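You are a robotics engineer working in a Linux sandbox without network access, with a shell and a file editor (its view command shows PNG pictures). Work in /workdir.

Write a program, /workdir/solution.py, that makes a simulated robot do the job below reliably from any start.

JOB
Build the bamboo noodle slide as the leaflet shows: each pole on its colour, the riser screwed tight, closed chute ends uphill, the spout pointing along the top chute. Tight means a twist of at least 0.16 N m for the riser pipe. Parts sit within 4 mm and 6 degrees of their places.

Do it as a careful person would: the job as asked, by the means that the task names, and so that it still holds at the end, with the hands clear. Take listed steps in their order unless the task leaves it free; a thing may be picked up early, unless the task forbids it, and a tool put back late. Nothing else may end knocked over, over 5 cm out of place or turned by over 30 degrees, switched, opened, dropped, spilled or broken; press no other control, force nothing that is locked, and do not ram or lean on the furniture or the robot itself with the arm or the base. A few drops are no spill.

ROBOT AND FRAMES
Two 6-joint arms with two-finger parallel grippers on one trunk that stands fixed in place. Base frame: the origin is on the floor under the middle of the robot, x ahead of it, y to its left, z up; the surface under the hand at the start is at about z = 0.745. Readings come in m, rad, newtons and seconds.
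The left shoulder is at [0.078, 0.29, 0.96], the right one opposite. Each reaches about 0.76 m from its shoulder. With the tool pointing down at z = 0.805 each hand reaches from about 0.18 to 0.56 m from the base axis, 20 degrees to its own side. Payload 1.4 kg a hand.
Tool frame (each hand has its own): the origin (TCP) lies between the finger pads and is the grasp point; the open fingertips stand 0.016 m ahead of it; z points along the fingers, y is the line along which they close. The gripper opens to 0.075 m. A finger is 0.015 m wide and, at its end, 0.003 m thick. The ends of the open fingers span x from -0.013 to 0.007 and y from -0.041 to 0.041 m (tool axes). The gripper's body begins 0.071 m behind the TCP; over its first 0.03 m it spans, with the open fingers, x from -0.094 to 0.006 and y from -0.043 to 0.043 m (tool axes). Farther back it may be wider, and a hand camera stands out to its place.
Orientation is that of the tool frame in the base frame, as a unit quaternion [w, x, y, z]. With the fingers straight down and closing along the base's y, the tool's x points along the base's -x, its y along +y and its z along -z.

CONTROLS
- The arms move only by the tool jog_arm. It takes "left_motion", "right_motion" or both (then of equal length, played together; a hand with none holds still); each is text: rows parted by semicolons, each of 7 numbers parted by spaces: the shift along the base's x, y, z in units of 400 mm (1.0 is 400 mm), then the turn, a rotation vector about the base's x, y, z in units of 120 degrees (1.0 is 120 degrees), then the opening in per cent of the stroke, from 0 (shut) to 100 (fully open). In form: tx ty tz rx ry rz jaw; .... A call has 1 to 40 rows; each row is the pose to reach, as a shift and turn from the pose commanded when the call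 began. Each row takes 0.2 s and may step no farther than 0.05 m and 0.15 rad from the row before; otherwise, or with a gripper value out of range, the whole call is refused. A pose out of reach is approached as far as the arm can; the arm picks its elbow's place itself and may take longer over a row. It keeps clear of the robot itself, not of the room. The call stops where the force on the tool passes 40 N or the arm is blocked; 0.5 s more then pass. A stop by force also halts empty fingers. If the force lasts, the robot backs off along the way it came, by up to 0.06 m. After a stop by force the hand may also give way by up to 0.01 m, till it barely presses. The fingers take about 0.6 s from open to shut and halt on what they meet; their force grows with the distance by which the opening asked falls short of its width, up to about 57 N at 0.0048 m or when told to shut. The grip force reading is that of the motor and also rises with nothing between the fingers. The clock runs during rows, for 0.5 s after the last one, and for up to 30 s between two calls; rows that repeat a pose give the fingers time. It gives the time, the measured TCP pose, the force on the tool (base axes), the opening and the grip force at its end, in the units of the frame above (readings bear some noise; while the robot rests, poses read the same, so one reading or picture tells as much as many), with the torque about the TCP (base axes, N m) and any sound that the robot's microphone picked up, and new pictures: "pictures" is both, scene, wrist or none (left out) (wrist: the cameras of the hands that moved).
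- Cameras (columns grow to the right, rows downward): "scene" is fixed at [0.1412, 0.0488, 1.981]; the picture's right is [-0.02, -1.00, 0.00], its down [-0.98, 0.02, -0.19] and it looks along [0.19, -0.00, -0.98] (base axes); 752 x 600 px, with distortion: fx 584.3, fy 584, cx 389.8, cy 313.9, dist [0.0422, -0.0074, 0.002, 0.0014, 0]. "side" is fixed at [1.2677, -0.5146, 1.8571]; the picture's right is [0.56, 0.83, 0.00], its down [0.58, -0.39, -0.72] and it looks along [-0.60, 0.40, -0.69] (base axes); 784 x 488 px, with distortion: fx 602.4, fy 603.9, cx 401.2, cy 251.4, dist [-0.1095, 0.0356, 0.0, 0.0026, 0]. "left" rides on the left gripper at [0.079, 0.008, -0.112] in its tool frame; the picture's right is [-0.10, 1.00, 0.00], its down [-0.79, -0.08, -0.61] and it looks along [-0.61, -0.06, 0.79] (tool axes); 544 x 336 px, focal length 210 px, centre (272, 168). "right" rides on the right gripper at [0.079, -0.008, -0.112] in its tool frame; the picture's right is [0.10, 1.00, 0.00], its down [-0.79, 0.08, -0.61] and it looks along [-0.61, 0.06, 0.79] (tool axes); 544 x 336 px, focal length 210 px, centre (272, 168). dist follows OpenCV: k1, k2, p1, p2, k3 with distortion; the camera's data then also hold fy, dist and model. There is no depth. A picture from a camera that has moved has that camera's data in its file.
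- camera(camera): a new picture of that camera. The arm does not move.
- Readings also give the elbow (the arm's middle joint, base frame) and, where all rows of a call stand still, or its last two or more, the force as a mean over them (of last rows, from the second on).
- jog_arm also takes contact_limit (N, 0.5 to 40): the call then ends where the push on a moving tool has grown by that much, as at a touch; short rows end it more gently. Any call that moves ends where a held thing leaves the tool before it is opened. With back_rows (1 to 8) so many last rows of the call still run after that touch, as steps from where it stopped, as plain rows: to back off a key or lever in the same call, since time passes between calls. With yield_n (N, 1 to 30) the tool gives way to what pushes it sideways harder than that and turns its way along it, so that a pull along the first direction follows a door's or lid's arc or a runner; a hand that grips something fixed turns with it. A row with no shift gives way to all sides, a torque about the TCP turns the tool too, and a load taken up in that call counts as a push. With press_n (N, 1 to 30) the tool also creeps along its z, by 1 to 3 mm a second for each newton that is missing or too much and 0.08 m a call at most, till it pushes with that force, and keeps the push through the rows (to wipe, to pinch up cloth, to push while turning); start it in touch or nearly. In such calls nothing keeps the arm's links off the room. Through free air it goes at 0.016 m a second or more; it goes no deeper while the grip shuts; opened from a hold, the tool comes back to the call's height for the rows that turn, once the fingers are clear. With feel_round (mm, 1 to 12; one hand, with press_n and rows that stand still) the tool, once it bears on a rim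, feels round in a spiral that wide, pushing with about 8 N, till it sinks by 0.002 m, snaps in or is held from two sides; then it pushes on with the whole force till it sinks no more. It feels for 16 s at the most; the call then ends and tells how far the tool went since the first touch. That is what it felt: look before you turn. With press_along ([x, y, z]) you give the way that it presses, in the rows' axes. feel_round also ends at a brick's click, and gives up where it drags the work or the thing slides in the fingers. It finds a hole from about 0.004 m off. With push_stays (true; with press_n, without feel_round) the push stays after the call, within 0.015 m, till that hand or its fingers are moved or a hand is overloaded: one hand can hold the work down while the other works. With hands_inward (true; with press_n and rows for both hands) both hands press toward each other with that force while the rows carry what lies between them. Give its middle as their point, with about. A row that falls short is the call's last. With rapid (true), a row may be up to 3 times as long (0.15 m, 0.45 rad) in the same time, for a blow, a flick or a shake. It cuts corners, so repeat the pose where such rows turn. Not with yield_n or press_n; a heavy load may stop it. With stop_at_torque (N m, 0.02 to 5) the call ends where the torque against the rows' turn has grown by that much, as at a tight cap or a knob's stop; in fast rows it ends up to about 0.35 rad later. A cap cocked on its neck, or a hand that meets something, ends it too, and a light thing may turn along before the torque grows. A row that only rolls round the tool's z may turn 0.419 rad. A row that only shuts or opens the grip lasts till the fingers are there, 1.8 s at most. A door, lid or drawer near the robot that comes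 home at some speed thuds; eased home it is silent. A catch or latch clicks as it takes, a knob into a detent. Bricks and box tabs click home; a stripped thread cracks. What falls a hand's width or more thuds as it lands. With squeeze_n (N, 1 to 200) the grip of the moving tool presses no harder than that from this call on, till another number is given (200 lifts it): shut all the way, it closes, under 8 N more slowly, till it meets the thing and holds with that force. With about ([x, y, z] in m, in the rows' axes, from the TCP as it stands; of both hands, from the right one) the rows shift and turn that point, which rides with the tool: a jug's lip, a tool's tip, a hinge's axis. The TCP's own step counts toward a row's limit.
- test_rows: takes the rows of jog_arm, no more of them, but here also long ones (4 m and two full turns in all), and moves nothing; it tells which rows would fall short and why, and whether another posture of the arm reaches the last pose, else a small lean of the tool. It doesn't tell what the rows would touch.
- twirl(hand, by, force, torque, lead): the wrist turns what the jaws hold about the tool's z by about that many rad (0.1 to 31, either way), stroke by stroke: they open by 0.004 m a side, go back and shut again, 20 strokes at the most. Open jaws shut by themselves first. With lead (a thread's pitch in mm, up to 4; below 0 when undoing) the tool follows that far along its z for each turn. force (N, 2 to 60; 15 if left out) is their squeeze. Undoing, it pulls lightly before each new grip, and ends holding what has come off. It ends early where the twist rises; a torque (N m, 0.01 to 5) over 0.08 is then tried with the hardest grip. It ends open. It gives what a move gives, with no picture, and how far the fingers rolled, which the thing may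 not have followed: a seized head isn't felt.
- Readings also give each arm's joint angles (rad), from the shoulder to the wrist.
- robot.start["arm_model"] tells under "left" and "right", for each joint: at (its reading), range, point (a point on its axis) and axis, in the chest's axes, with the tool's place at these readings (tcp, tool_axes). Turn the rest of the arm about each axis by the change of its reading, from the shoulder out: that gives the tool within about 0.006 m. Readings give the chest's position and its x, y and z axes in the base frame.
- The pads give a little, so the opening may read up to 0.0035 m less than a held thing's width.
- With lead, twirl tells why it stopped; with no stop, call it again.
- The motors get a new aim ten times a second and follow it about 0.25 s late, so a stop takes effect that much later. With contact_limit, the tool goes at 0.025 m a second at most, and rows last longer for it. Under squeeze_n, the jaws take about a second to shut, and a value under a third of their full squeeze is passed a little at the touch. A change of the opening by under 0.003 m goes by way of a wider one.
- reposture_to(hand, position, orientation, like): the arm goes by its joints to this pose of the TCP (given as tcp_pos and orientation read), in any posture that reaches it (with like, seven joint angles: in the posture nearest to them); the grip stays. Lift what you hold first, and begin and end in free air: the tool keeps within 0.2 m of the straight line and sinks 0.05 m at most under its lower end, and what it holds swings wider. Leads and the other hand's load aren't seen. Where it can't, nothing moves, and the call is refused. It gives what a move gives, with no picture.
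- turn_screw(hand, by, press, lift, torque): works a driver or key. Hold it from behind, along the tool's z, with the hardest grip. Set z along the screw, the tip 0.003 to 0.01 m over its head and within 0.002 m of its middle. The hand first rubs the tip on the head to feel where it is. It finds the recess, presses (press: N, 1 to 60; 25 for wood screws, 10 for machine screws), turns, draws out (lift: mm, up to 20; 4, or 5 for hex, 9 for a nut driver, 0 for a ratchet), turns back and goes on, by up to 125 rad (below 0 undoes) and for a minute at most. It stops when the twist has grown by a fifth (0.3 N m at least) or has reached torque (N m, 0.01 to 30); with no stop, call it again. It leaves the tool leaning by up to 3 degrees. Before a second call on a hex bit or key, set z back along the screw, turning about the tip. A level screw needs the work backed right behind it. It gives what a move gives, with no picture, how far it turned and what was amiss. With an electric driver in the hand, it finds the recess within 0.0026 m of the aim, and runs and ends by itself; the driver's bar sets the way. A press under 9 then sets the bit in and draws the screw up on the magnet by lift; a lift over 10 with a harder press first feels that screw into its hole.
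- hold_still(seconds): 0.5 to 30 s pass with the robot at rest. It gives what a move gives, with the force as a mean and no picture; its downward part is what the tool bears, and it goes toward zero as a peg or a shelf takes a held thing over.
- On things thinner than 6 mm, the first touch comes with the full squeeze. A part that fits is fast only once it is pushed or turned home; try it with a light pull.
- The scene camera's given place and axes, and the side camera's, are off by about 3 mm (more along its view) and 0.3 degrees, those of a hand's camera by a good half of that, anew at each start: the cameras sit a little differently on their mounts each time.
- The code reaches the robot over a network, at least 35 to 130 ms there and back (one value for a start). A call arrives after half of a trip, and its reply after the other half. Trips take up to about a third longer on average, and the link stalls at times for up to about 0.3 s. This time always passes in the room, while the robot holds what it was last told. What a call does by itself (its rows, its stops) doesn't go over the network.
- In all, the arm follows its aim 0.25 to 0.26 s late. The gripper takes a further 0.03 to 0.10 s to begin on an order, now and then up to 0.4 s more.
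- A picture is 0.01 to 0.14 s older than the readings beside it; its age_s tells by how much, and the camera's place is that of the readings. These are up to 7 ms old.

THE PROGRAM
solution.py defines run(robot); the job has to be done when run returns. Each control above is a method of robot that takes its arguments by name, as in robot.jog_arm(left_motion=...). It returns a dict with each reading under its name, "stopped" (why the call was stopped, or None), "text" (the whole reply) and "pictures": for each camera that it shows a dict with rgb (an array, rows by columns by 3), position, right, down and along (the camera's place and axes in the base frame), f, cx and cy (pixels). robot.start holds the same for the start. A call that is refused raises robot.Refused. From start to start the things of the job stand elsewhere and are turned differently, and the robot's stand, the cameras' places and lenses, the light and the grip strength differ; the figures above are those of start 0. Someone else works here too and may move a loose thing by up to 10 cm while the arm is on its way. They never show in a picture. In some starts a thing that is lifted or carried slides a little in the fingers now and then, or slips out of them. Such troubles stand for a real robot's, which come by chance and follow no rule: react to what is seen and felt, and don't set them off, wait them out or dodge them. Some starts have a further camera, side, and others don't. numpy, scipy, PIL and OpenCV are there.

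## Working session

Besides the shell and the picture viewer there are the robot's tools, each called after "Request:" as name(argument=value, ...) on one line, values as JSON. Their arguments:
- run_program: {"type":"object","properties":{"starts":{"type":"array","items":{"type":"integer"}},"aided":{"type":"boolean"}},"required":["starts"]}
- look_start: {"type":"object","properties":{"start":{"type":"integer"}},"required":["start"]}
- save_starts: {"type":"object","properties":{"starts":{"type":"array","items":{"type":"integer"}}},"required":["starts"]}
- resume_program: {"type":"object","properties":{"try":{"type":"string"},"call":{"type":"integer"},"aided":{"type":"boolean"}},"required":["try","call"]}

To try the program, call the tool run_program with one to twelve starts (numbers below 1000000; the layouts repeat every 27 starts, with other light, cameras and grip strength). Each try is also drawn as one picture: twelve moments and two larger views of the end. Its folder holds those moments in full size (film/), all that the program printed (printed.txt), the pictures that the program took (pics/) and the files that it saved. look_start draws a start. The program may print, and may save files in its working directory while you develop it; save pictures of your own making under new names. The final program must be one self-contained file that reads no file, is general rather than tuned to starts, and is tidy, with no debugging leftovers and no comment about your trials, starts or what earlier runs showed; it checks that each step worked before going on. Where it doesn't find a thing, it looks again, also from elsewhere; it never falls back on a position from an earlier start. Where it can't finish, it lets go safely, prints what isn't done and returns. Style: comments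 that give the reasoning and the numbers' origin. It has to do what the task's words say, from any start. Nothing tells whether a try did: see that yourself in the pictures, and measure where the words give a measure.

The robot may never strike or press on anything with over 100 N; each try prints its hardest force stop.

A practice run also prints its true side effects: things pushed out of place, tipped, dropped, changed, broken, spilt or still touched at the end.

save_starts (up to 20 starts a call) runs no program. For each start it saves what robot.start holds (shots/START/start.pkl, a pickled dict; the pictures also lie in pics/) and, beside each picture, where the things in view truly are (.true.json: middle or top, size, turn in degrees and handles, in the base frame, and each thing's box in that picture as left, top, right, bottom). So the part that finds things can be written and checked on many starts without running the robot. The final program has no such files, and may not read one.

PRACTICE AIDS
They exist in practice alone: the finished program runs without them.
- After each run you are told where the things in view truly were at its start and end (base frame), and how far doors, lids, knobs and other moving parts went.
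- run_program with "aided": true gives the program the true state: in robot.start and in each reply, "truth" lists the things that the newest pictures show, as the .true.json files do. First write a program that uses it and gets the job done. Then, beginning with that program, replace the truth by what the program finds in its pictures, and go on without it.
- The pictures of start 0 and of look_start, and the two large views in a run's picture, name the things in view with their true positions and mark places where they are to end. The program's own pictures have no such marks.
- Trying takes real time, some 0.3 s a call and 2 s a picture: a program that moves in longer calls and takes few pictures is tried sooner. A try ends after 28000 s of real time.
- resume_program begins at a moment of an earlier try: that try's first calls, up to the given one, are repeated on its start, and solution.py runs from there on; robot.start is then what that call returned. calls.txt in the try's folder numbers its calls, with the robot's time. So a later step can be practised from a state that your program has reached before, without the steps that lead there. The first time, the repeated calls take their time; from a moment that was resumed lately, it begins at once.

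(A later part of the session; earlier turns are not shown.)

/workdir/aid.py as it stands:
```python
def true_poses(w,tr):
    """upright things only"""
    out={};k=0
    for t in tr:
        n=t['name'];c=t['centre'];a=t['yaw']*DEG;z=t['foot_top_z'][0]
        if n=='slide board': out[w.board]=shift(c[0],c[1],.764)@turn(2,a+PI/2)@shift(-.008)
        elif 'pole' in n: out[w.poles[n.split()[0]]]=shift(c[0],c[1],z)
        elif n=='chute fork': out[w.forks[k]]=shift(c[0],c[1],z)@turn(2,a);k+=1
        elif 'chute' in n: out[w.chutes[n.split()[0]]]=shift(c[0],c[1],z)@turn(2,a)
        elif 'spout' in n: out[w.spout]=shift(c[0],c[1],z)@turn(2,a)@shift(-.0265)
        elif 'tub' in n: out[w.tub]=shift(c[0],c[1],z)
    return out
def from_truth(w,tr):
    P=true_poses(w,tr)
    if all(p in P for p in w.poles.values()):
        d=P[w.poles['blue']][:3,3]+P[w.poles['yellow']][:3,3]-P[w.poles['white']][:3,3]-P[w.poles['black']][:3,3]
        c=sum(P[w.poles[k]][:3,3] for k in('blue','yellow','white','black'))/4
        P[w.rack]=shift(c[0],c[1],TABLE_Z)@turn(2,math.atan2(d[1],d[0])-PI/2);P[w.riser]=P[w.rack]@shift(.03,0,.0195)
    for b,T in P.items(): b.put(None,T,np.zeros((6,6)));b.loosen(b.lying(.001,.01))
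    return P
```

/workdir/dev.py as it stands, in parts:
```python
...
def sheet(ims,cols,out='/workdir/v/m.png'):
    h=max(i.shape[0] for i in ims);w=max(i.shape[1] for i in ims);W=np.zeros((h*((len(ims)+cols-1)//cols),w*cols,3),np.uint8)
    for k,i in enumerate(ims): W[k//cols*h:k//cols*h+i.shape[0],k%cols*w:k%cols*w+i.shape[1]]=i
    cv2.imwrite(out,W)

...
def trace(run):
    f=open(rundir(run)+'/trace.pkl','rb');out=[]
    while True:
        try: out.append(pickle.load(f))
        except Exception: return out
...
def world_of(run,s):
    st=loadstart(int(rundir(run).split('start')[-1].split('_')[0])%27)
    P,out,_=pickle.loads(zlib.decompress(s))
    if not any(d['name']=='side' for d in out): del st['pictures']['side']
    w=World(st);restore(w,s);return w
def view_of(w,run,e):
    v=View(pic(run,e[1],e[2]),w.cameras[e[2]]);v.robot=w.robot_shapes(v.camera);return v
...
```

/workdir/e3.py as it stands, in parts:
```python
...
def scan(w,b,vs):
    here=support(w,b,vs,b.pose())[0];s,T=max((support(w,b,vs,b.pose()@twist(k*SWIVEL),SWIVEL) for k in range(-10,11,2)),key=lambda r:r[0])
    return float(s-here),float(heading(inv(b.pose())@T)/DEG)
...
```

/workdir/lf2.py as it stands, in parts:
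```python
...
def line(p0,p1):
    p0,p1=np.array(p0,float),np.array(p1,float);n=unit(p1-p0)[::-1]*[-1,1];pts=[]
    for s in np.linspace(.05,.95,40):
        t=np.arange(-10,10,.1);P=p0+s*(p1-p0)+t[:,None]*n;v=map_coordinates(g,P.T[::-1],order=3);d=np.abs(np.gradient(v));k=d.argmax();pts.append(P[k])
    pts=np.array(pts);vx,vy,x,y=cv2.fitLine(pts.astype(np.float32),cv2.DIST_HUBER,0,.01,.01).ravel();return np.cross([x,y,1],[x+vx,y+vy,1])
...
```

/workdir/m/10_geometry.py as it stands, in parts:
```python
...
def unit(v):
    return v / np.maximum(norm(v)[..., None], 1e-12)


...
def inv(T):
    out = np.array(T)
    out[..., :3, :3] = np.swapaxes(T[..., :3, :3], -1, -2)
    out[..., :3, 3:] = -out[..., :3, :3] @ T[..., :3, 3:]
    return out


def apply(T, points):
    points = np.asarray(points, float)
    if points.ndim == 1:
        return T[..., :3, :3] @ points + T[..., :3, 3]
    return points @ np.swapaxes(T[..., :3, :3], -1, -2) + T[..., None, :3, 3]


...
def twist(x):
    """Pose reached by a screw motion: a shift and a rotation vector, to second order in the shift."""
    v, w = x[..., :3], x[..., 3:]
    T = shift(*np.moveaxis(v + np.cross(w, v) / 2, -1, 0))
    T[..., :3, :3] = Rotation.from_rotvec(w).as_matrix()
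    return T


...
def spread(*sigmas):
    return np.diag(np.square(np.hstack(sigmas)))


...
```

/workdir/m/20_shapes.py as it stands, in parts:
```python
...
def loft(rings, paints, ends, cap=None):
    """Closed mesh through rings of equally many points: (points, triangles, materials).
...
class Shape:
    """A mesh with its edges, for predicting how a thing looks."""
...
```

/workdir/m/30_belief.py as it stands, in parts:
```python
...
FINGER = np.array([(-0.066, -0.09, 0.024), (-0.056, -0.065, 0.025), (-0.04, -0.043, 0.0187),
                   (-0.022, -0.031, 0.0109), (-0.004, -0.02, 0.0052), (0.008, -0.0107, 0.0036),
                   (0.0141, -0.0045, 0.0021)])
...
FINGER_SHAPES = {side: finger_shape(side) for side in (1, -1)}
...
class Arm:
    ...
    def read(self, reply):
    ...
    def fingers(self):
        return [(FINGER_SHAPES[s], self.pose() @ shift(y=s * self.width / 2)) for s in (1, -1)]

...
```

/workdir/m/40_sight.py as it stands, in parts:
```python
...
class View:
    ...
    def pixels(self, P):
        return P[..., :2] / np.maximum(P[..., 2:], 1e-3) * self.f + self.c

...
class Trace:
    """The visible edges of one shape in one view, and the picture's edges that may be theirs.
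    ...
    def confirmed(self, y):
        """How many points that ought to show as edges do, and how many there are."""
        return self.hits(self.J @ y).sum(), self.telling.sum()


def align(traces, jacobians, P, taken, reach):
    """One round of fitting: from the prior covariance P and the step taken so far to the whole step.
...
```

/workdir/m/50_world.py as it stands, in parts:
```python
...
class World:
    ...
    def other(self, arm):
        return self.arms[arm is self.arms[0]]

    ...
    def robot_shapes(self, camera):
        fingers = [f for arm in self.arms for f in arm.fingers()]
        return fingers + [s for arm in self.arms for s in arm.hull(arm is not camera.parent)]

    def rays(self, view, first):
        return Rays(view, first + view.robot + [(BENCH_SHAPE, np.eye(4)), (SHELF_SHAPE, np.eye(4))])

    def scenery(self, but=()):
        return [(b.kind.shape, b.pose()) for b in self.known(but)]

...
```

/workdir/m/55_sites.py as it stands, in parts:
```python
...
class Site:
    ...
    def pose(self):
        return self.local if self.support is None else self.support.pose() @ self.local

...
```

```bash
cd /workdir; cat > e7.py <<'E'
exec(open('dev.py').read())
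run='025_start77'
e=[e for e in trace(run) if e[0]=='look' and e[1]<=61][-1];w=world_of(run,e[4])
c=[c for c in trace(run) if c[0]=='call' and c[1]==64][0];w.read(c[4]);r=w.arms[1]
R=r.pose()[:3,:3];F=R.T@r.force;M=R.T@r.moment;p=np.cross(F,M)/(F@F);print(F,M,[p+unit(F)*s for s in (-.04,-.02,0,.02)])
C=[]
for e in trace(run):
    if e[0]=='look' and e[2] in('left','right') and e[1]>100:
        w=world_of(run,e[4]);cam=w.cameras[e[2]];o=w.other(cam.parent);P=apply(inv(cam.pose())@o.pose(),[(-.04,0,-.04)])[0]
        if .05<P[2]<.33 and abs(P[0]/P[2])<1 and abs(P[1]/P[2])<.65: C.append((e,unit(apply(inv(o.pose()),cam.pose()[:3,3])-[-.04,0,-.04]),P[2]))
ims=[]
for d in ((-1,0,0),(-.7,.7,0),(0,1,0),(0,-1,0),(-.6,0,.8),(0,.6,.8)):
    e,u,z=max(C,key=lambda c:c[1]@d-c[2]);w=world_of(run,e[4]);v=view_of(w,run,e);o=w.other(v.camera.parent)
    m=v.pixels(apply(inv(v.T)@o.pose(),[(-.04,0,-.04)]))[0];sc=260/(.085/z*210)
    A=np.array([[sc,0,260-sc*m[0]],[0,sc,260-sc*m[1]]]);im=cv2.warpAffine((255*(v.rgb[:,:,::-1]/255)**.55).astype(np.uint8),A,(520,520),flags=cv2.INTER_CUBIC)
    for s,T in o.fingers():
        uv=v.pixels(apply(inv(v.T)@T,s.points))@A[:,:2].T+A[:,2]
        for a,b in s.edges[s.sharp]: cv2.line(im,tuple(uv[a].astype(int).tolist()),tuple(uv[b].astype(int).tolist()),(0,255,255),1,cv2.LINE_AA)
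    cv2.putText(im,'%d %s'%(e[1],np.round(u,1)),(4,14),0,.5,(0,255,255),1);ims.append(im)
sheet(ims,3)
E
python3 e7.py
```

```text
[  1.3613   7.4043 -10.7547] [ 0.6372 -0.7725 -0.3258] [array([-0.0664, -0.0598, -0.0007]), array([-0.0643, -0.0485, -0.0171]), array([-0.0622, -0.0372, -0.0335]), array([-0.0601, -0.0259, -0.0499])]
```

View /workdir/v/m.png

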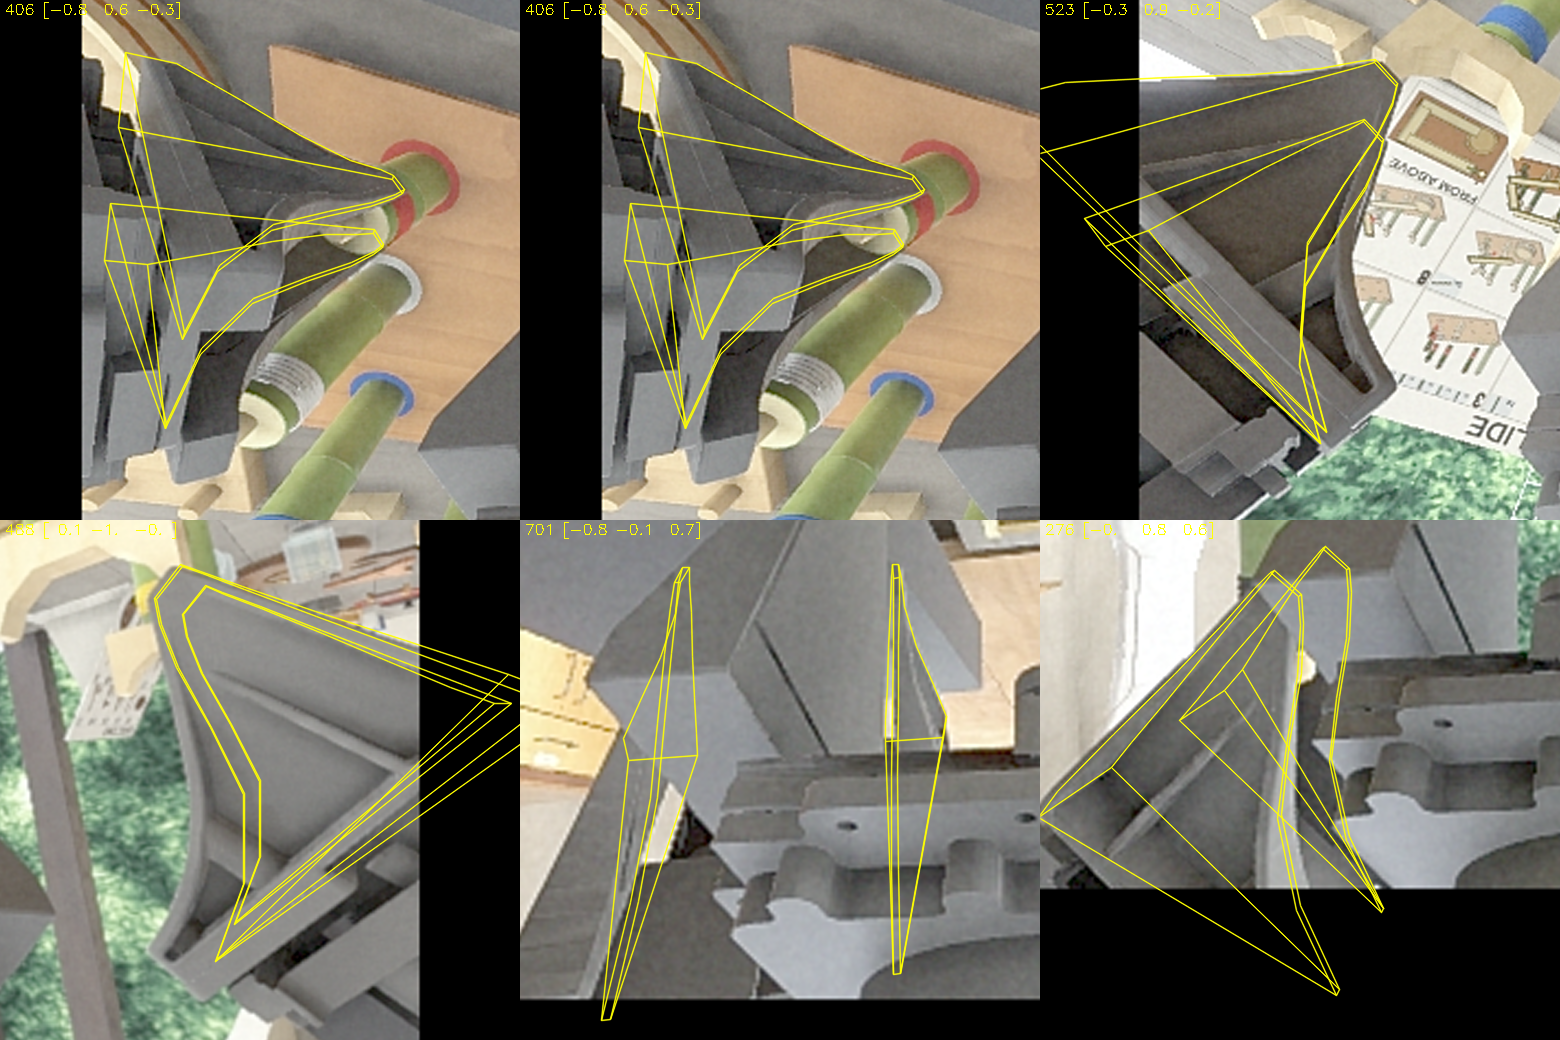

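```bash
cd /workdir; cat > e9.py <<'E'
exec(open('dev.py').read())
import os
run='025_start77'
if not os.path.exists('v/fv.pkl'):
  C=[]
  for e in trace(run):
    if e[0]=='look' and e[2] in('left','right') and e[1]>100:
        w=world_of(run,e[4]);cam=w.cameras[e[2]];o=w.other(cam.parent);P=apply(inv(cam.pose())@o.pose(),[(-.04,0,-.04)])[0]
        if .05<P[2]<.33 and abs(P[0]/P[2])<1 and abs(P[1]/P[2])<.65: C.append((e,unit(apply(inv(o.pose()),cam.pose()[:3,3])-[-.04,0,-.04]),P[2]))
  out=[]
  for d in ((-1,0,0),(0,1,0),(0,-1,0),(-.6,0,.8),(0,.6,.8),(0,-.6,.8)):
    e,u,z=max(C,key=lambda c:c[1]@d-c[2]);w=world_of(run,e[4]);v=view_of(w,run,e);o=w.other(v.camera.parent)
    out.append((e[1],u,z,v.rgb,v.f,v.c,inv(v.T)@o.pose(),o.width))
  pickle.dump(out,open('v/fv.pkl','wb'))
F=np.array(eval(sys.argv[1])) if len(sys.argv)>1 else FINGER
ims=[]
for n,u,z,rgb,f,c,T,width in pickle.load(open('v/fv.pkl','rb')):
    px=lambda P:(lambda Q:Q[...,:2]/Q[...,2:]*f+c)(apply(T,P))
    m=px([(-.04,0,-.04)])[0];sc=260/(.09/z*210)
    A=np.array([[sc,0,260-sc*m[0]],[0,sc,260-sc*m[1]]]);im=cv2.warpAffine((255*(rgb[:,:,::-1]/255)**.55).astype(np.uint8),A,(520,520),flags=cv2.INTER_CUBIC)
    for s in(1,-1):
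        R=np.array([[(0.007,s*width/2,z),(0.007,s*(width/2+t),z),(b,s*(width/2+t),z),(b,s*width/2,z)] for z,b,t in F]);uv=px(R)@A[:,:2].T+A[:,2]
        for k,col in enumerate([(0,255,255),(0,255,0),(0,0,255),(255,255,0)]): cv2.polylines(im,[uv[:,k].astype(np.int32)],False,col,1,cv2.LINE_AA)
        cv2.polylines(im,[uv[0].astype(np.int32)],True,(255,0,255),1,cv2.LINE_AA)
    cv2.putText(im,'%d %s'%(n,np.round(u,1)),(4,14),0,.5,(0,255,255),1);ims.append(im)
sheet(ims,3)
E
python3 e9.py
```

```text
(no output)
```

View /workdir/v/m.png

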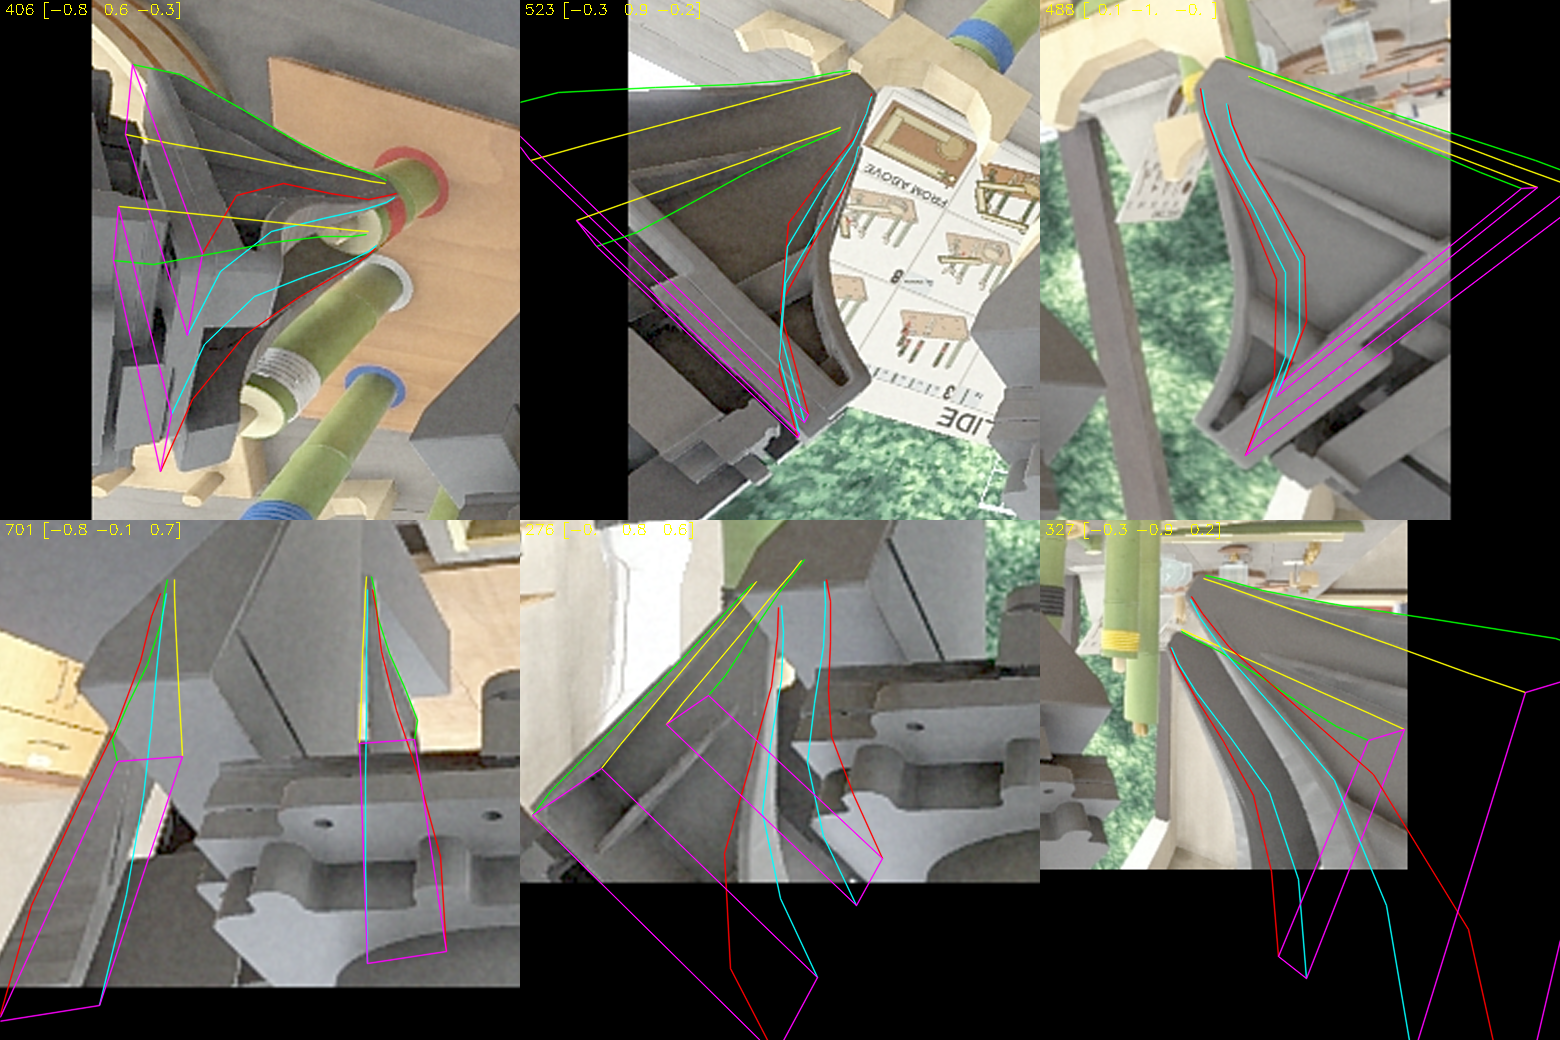

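```bash
cd /workdir; python3 e9.py "[(-0.068,-0.094,0.024),(-0.054,-0.094,0.024),(-0.048,-0.073,0.022),(-0.04,-0.057,0.0187),(-0.022,-0.035,0.0109),(-0.004,-0.02,0.0052),(0.008,-0.0107,0.0036),(0.0141,-0.0045,0.0021)]"
```

```text
(no output)
```

View /workdir/v/m.png

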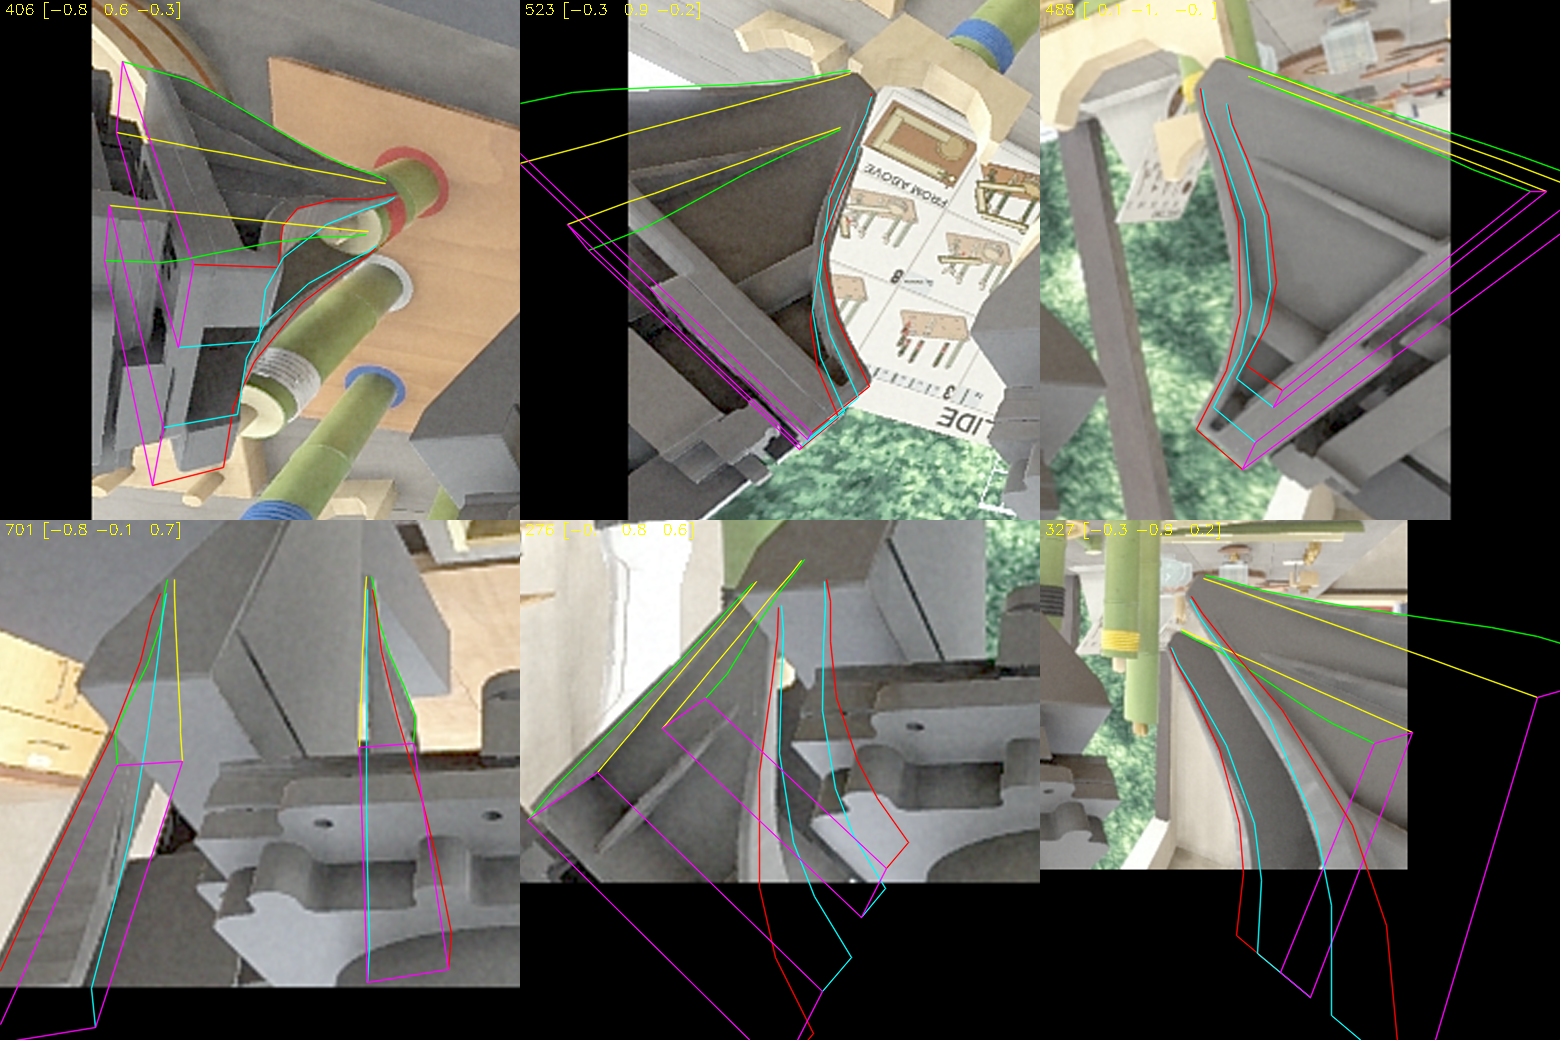

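```bash
cd /workdir; cat > e9.py <<'E'
exec(open('dev.py').read())
NEW=np.array([(-0.068,-0.094,0.024),(-0.054,-0.094,0.024),(-0.048,-0.073,0.022),(-0.04,-0.057,0.0187),(-0.022,-0.035,0.0109),(-0.004,-0.02,0.0052),(0.008,-0.0107,0.0036),(0.0141,-0.0045,0.0021)])
def fs(side):
    rings=[[(0.007,0,z),(0.007,side*t,z),(b,side*t,z),(b,0,z)][::side] for z,b,t in NEW]
    return Shape(loft(rings,["robot"]*len(NEW),["robot"]*2))
OLD=dict(FINGER_SHAPES);NS={s:fs(s) for s in(1,-1)};ims=[]
for run in ('025_start77','025_start80','025_start72'):
    L=[e for e in trace(run) if e[0]=='look' and e[2] in('left','right')]
    for e in L[2:40:9]:
        w=world_of(run,e[4]);v=view_of(w,run,e);arm=v.camera.parent;out=[]
        for S in(OLD,NS):
            FINGER_SHAPES.update(S);v.robot=w.robot_shapes(v.camera);sh=w.scenery();rays=w.rays(v,sh);k=len(sh)+2*w.arms.index(arm);h=c=0
            im=cv2.resize((255*(v.rgb[150:,130:410,::-1]/255)**.6).astype(np.uint8),None,fx=2.5,fy=2.5,interpolation=cv2.INTER_CUBIC)
            for i in(k,k+1):
                t=Trace(rays,i,*(sh+v.robot)[i]);t.scan(2);a,b=t.confirmed(np.zeros(7));h+=a;c+=b
                for u in t.uv: cv2.circle(im,tuple(int(x) for x in((u-[130,150]+.5)*2.5-.5)*16),12,(255,255,0),-1,cv2.LINE_AA,4)
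            out.append('%.0f/%d'%(h,c))
            if run[-2:]=='77' and len(ims)<4: ims.append(im)
        print(run,e[1],e[2],arm.width,out)
sheet(ims,2)
E
python3 e9.py
```

```text
025_start77 17 left 0.0751 ['141/193', '145/195']
025_start77 44 right 0.031 ['99/119', '100/124']
025_start77 87 left 0.0194 ['101/137', '102/136']
025_start77 119 right 0.0504 ['83/111', '74/114']
025_start77 139 right 0.0504 ['136/168', '127/167']
025_start80 14 left 0.075 ['117/188', '117/194']
025_start80 40 right 0.0308 ['88/120', '83/118']
025_start80 76 right 0.0499 ['120/168', '116/174']
025_start80 113 left 0.0499 ['111/141', '118/150']
025_start80 142 right 0.0499 ['122/168', '113/173']
025_start72 14 left 0.0751 ['146/193', '141/201']
025_start72 39 right 0.031 ['90/119', '89/118']
025_start72 74 left 0.0499 ['143/168', '139/171']
025_start72 105 left 0.0435 ['134/162', '129/160']
025_start72 125 right 0.0502 ['133/168', '133/168']
```

View /workdir/v/m.png

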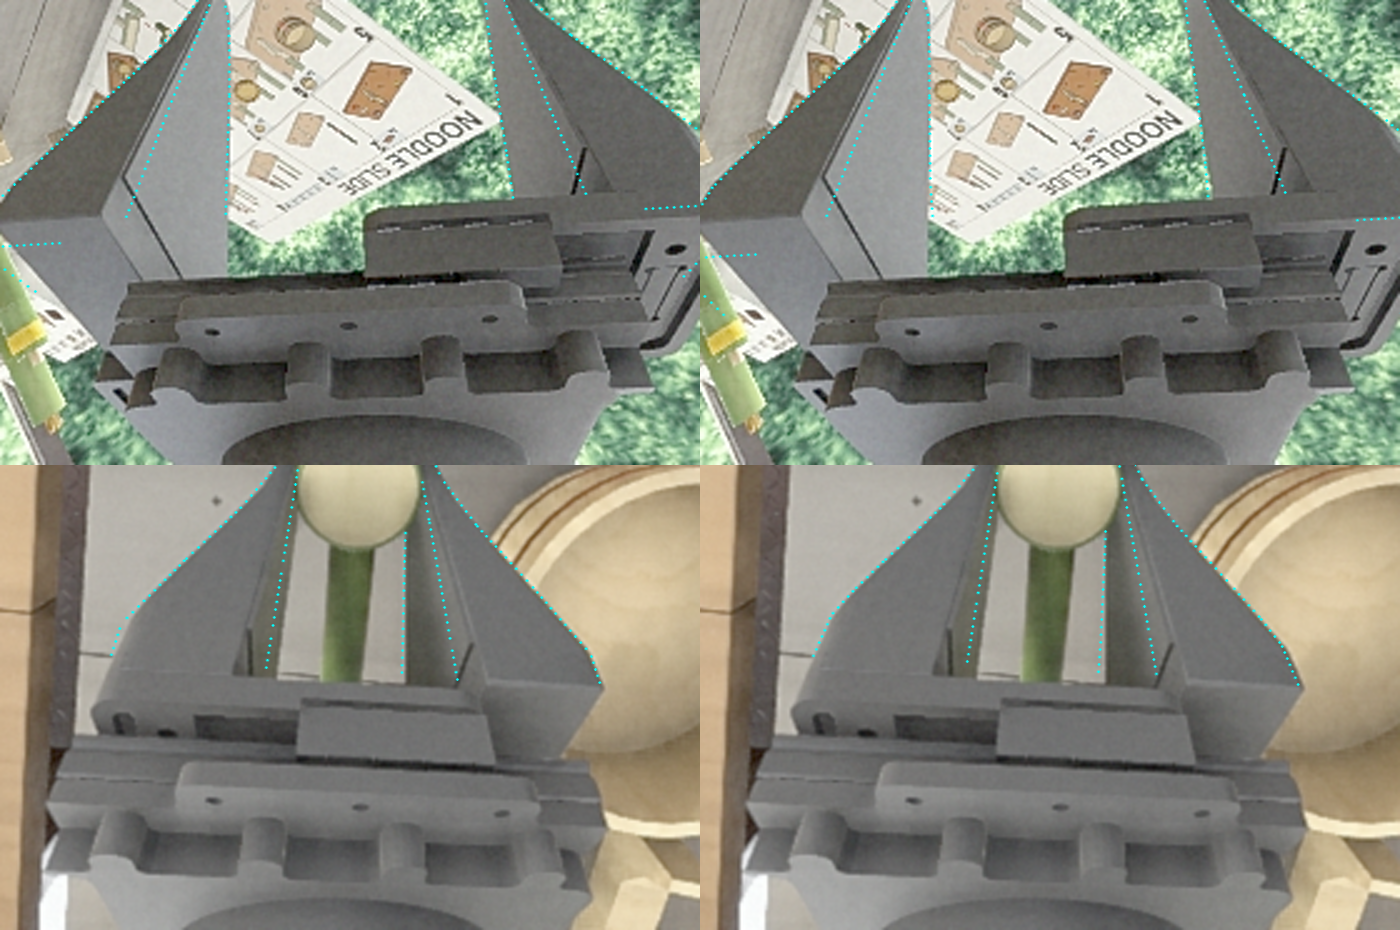

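```bash
cd /workdir; cat > e9.py <<'E'
exec(open('dev.py').read())
NEW=np.array([(-0.068,-0.094,0.024),(-0.054,-0.094,0.0245),(-0.048,-0.073,0.022),(-0.04,-0.057,0.0187),(-0.022,-0.035,0.0109),(-0.004,-0.02,0.0052),(0.008,-0.0107,0.0036),(0.0141,-0.0045,0.0021)])
def fs(side,k,z0):
    rings=[[(0.007,side*i,z),(0.007,side*t,z),(b,side*t,z),(b,side*i,z)][::side] for z,b,t in NEW for i in [k*max(z0-z,0)]]
    return Shape(loft(rings,["robot"]*len(NEW),["robot"]*2))
V={'old':dict(FINGER_SHAPES)}
for k,z0 in((0,0),(.03,0),(.05,0),(.07,0),(.035,.014),(.05,.014),(.08,-.02)): V[k,z0]={s:fs(s,k,z0) for s in(1,-1)}
R={k:[] for k in V}
for run in ('025_start77','025_start80','025_start72','025_start91'):
    L=[e for e in trace(run) if e[0]=='look' and e[2] in('left','right')]
    for e in L[:10]:
        w=world_of(run,e[4]);v=view_of(w,run,e);arm=v.camera.parent
        for name,S in V.items():
            FINGER_SHAPES.update(S);v.robot=w.robot_shapes(v.camera);sh=w.scenery();rays=w.rays(v,sh);k=len(sh)+2*w.arms.index(arm)
            ts=[Trace(rays,i,*(sh+v.robot)[i]) for i in(k,k+1)]
            step,_,ys=align(ts,[np.eye(6)]*2,spread([.002]*3,[.003]*3),np.zeros(6),3)
            tip=apply(inv(v.T)@arm.pose(),np.zeros(3))
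            R[name].append(np.r_[np.sum([t.confirmed(y) for t,y in zip(ts,ys)],0),1e3*v.T[:3,:3].T@np.zeros(3)+1e3*(inv(arm.pose())@v.T)[:3,:3]@(apply(twist(step),tip)-tip),1e3*step[3:]])
    trace.cache_clear()
for k in R: print(k,np.mean(R[k],0).round(2),np.std(R[k],0)[2:5].round(2))
E
python3 e9.py
```

```text
old [137.33 181.22  -0.09  -0.05   0.1   -0.36  -0.14  -0.03] [0.16 0.1  0.32]
(0, 0) [133.83 186.    -0.01  -0.01  -0.16  -0.45  -0.15  -0.12] [0.18 0.13 0.46]
(0.03, 0) [139.38 186.25  -0.02  -0.02  -0.12  -0.51  -0.18  -0.1 ] [0.18 0.12 0.46]
(0.05, 0) [141.08 186.68  -0.07  -0.03  -0.    -0.5   -0.08  -0.08] [0.17 0.12 0.44]
(0.07, 0) [139.41 186.5   -0.21  -0.02   0.22  -0.14  -0.24  -0.14] [0.15 0.12 0.37]
(0.035, 0.014) [137.87 185.38  -0.17  -0.02   0.13  -0.63  -0.11  -0.1 ] [0.16 0.12 0.42]
(0.05, 0.014) [133.97 185.98  -0.33  -0.02   0.44  -0.45  -0.13  -0.11] [0.21 0.13 0.53]
(0.08, -0.02) [135.85 186.45   0.02  -0.01  -0.18  -0.64  -0.19  -0.11] [0.2  0.14 0.48]
```

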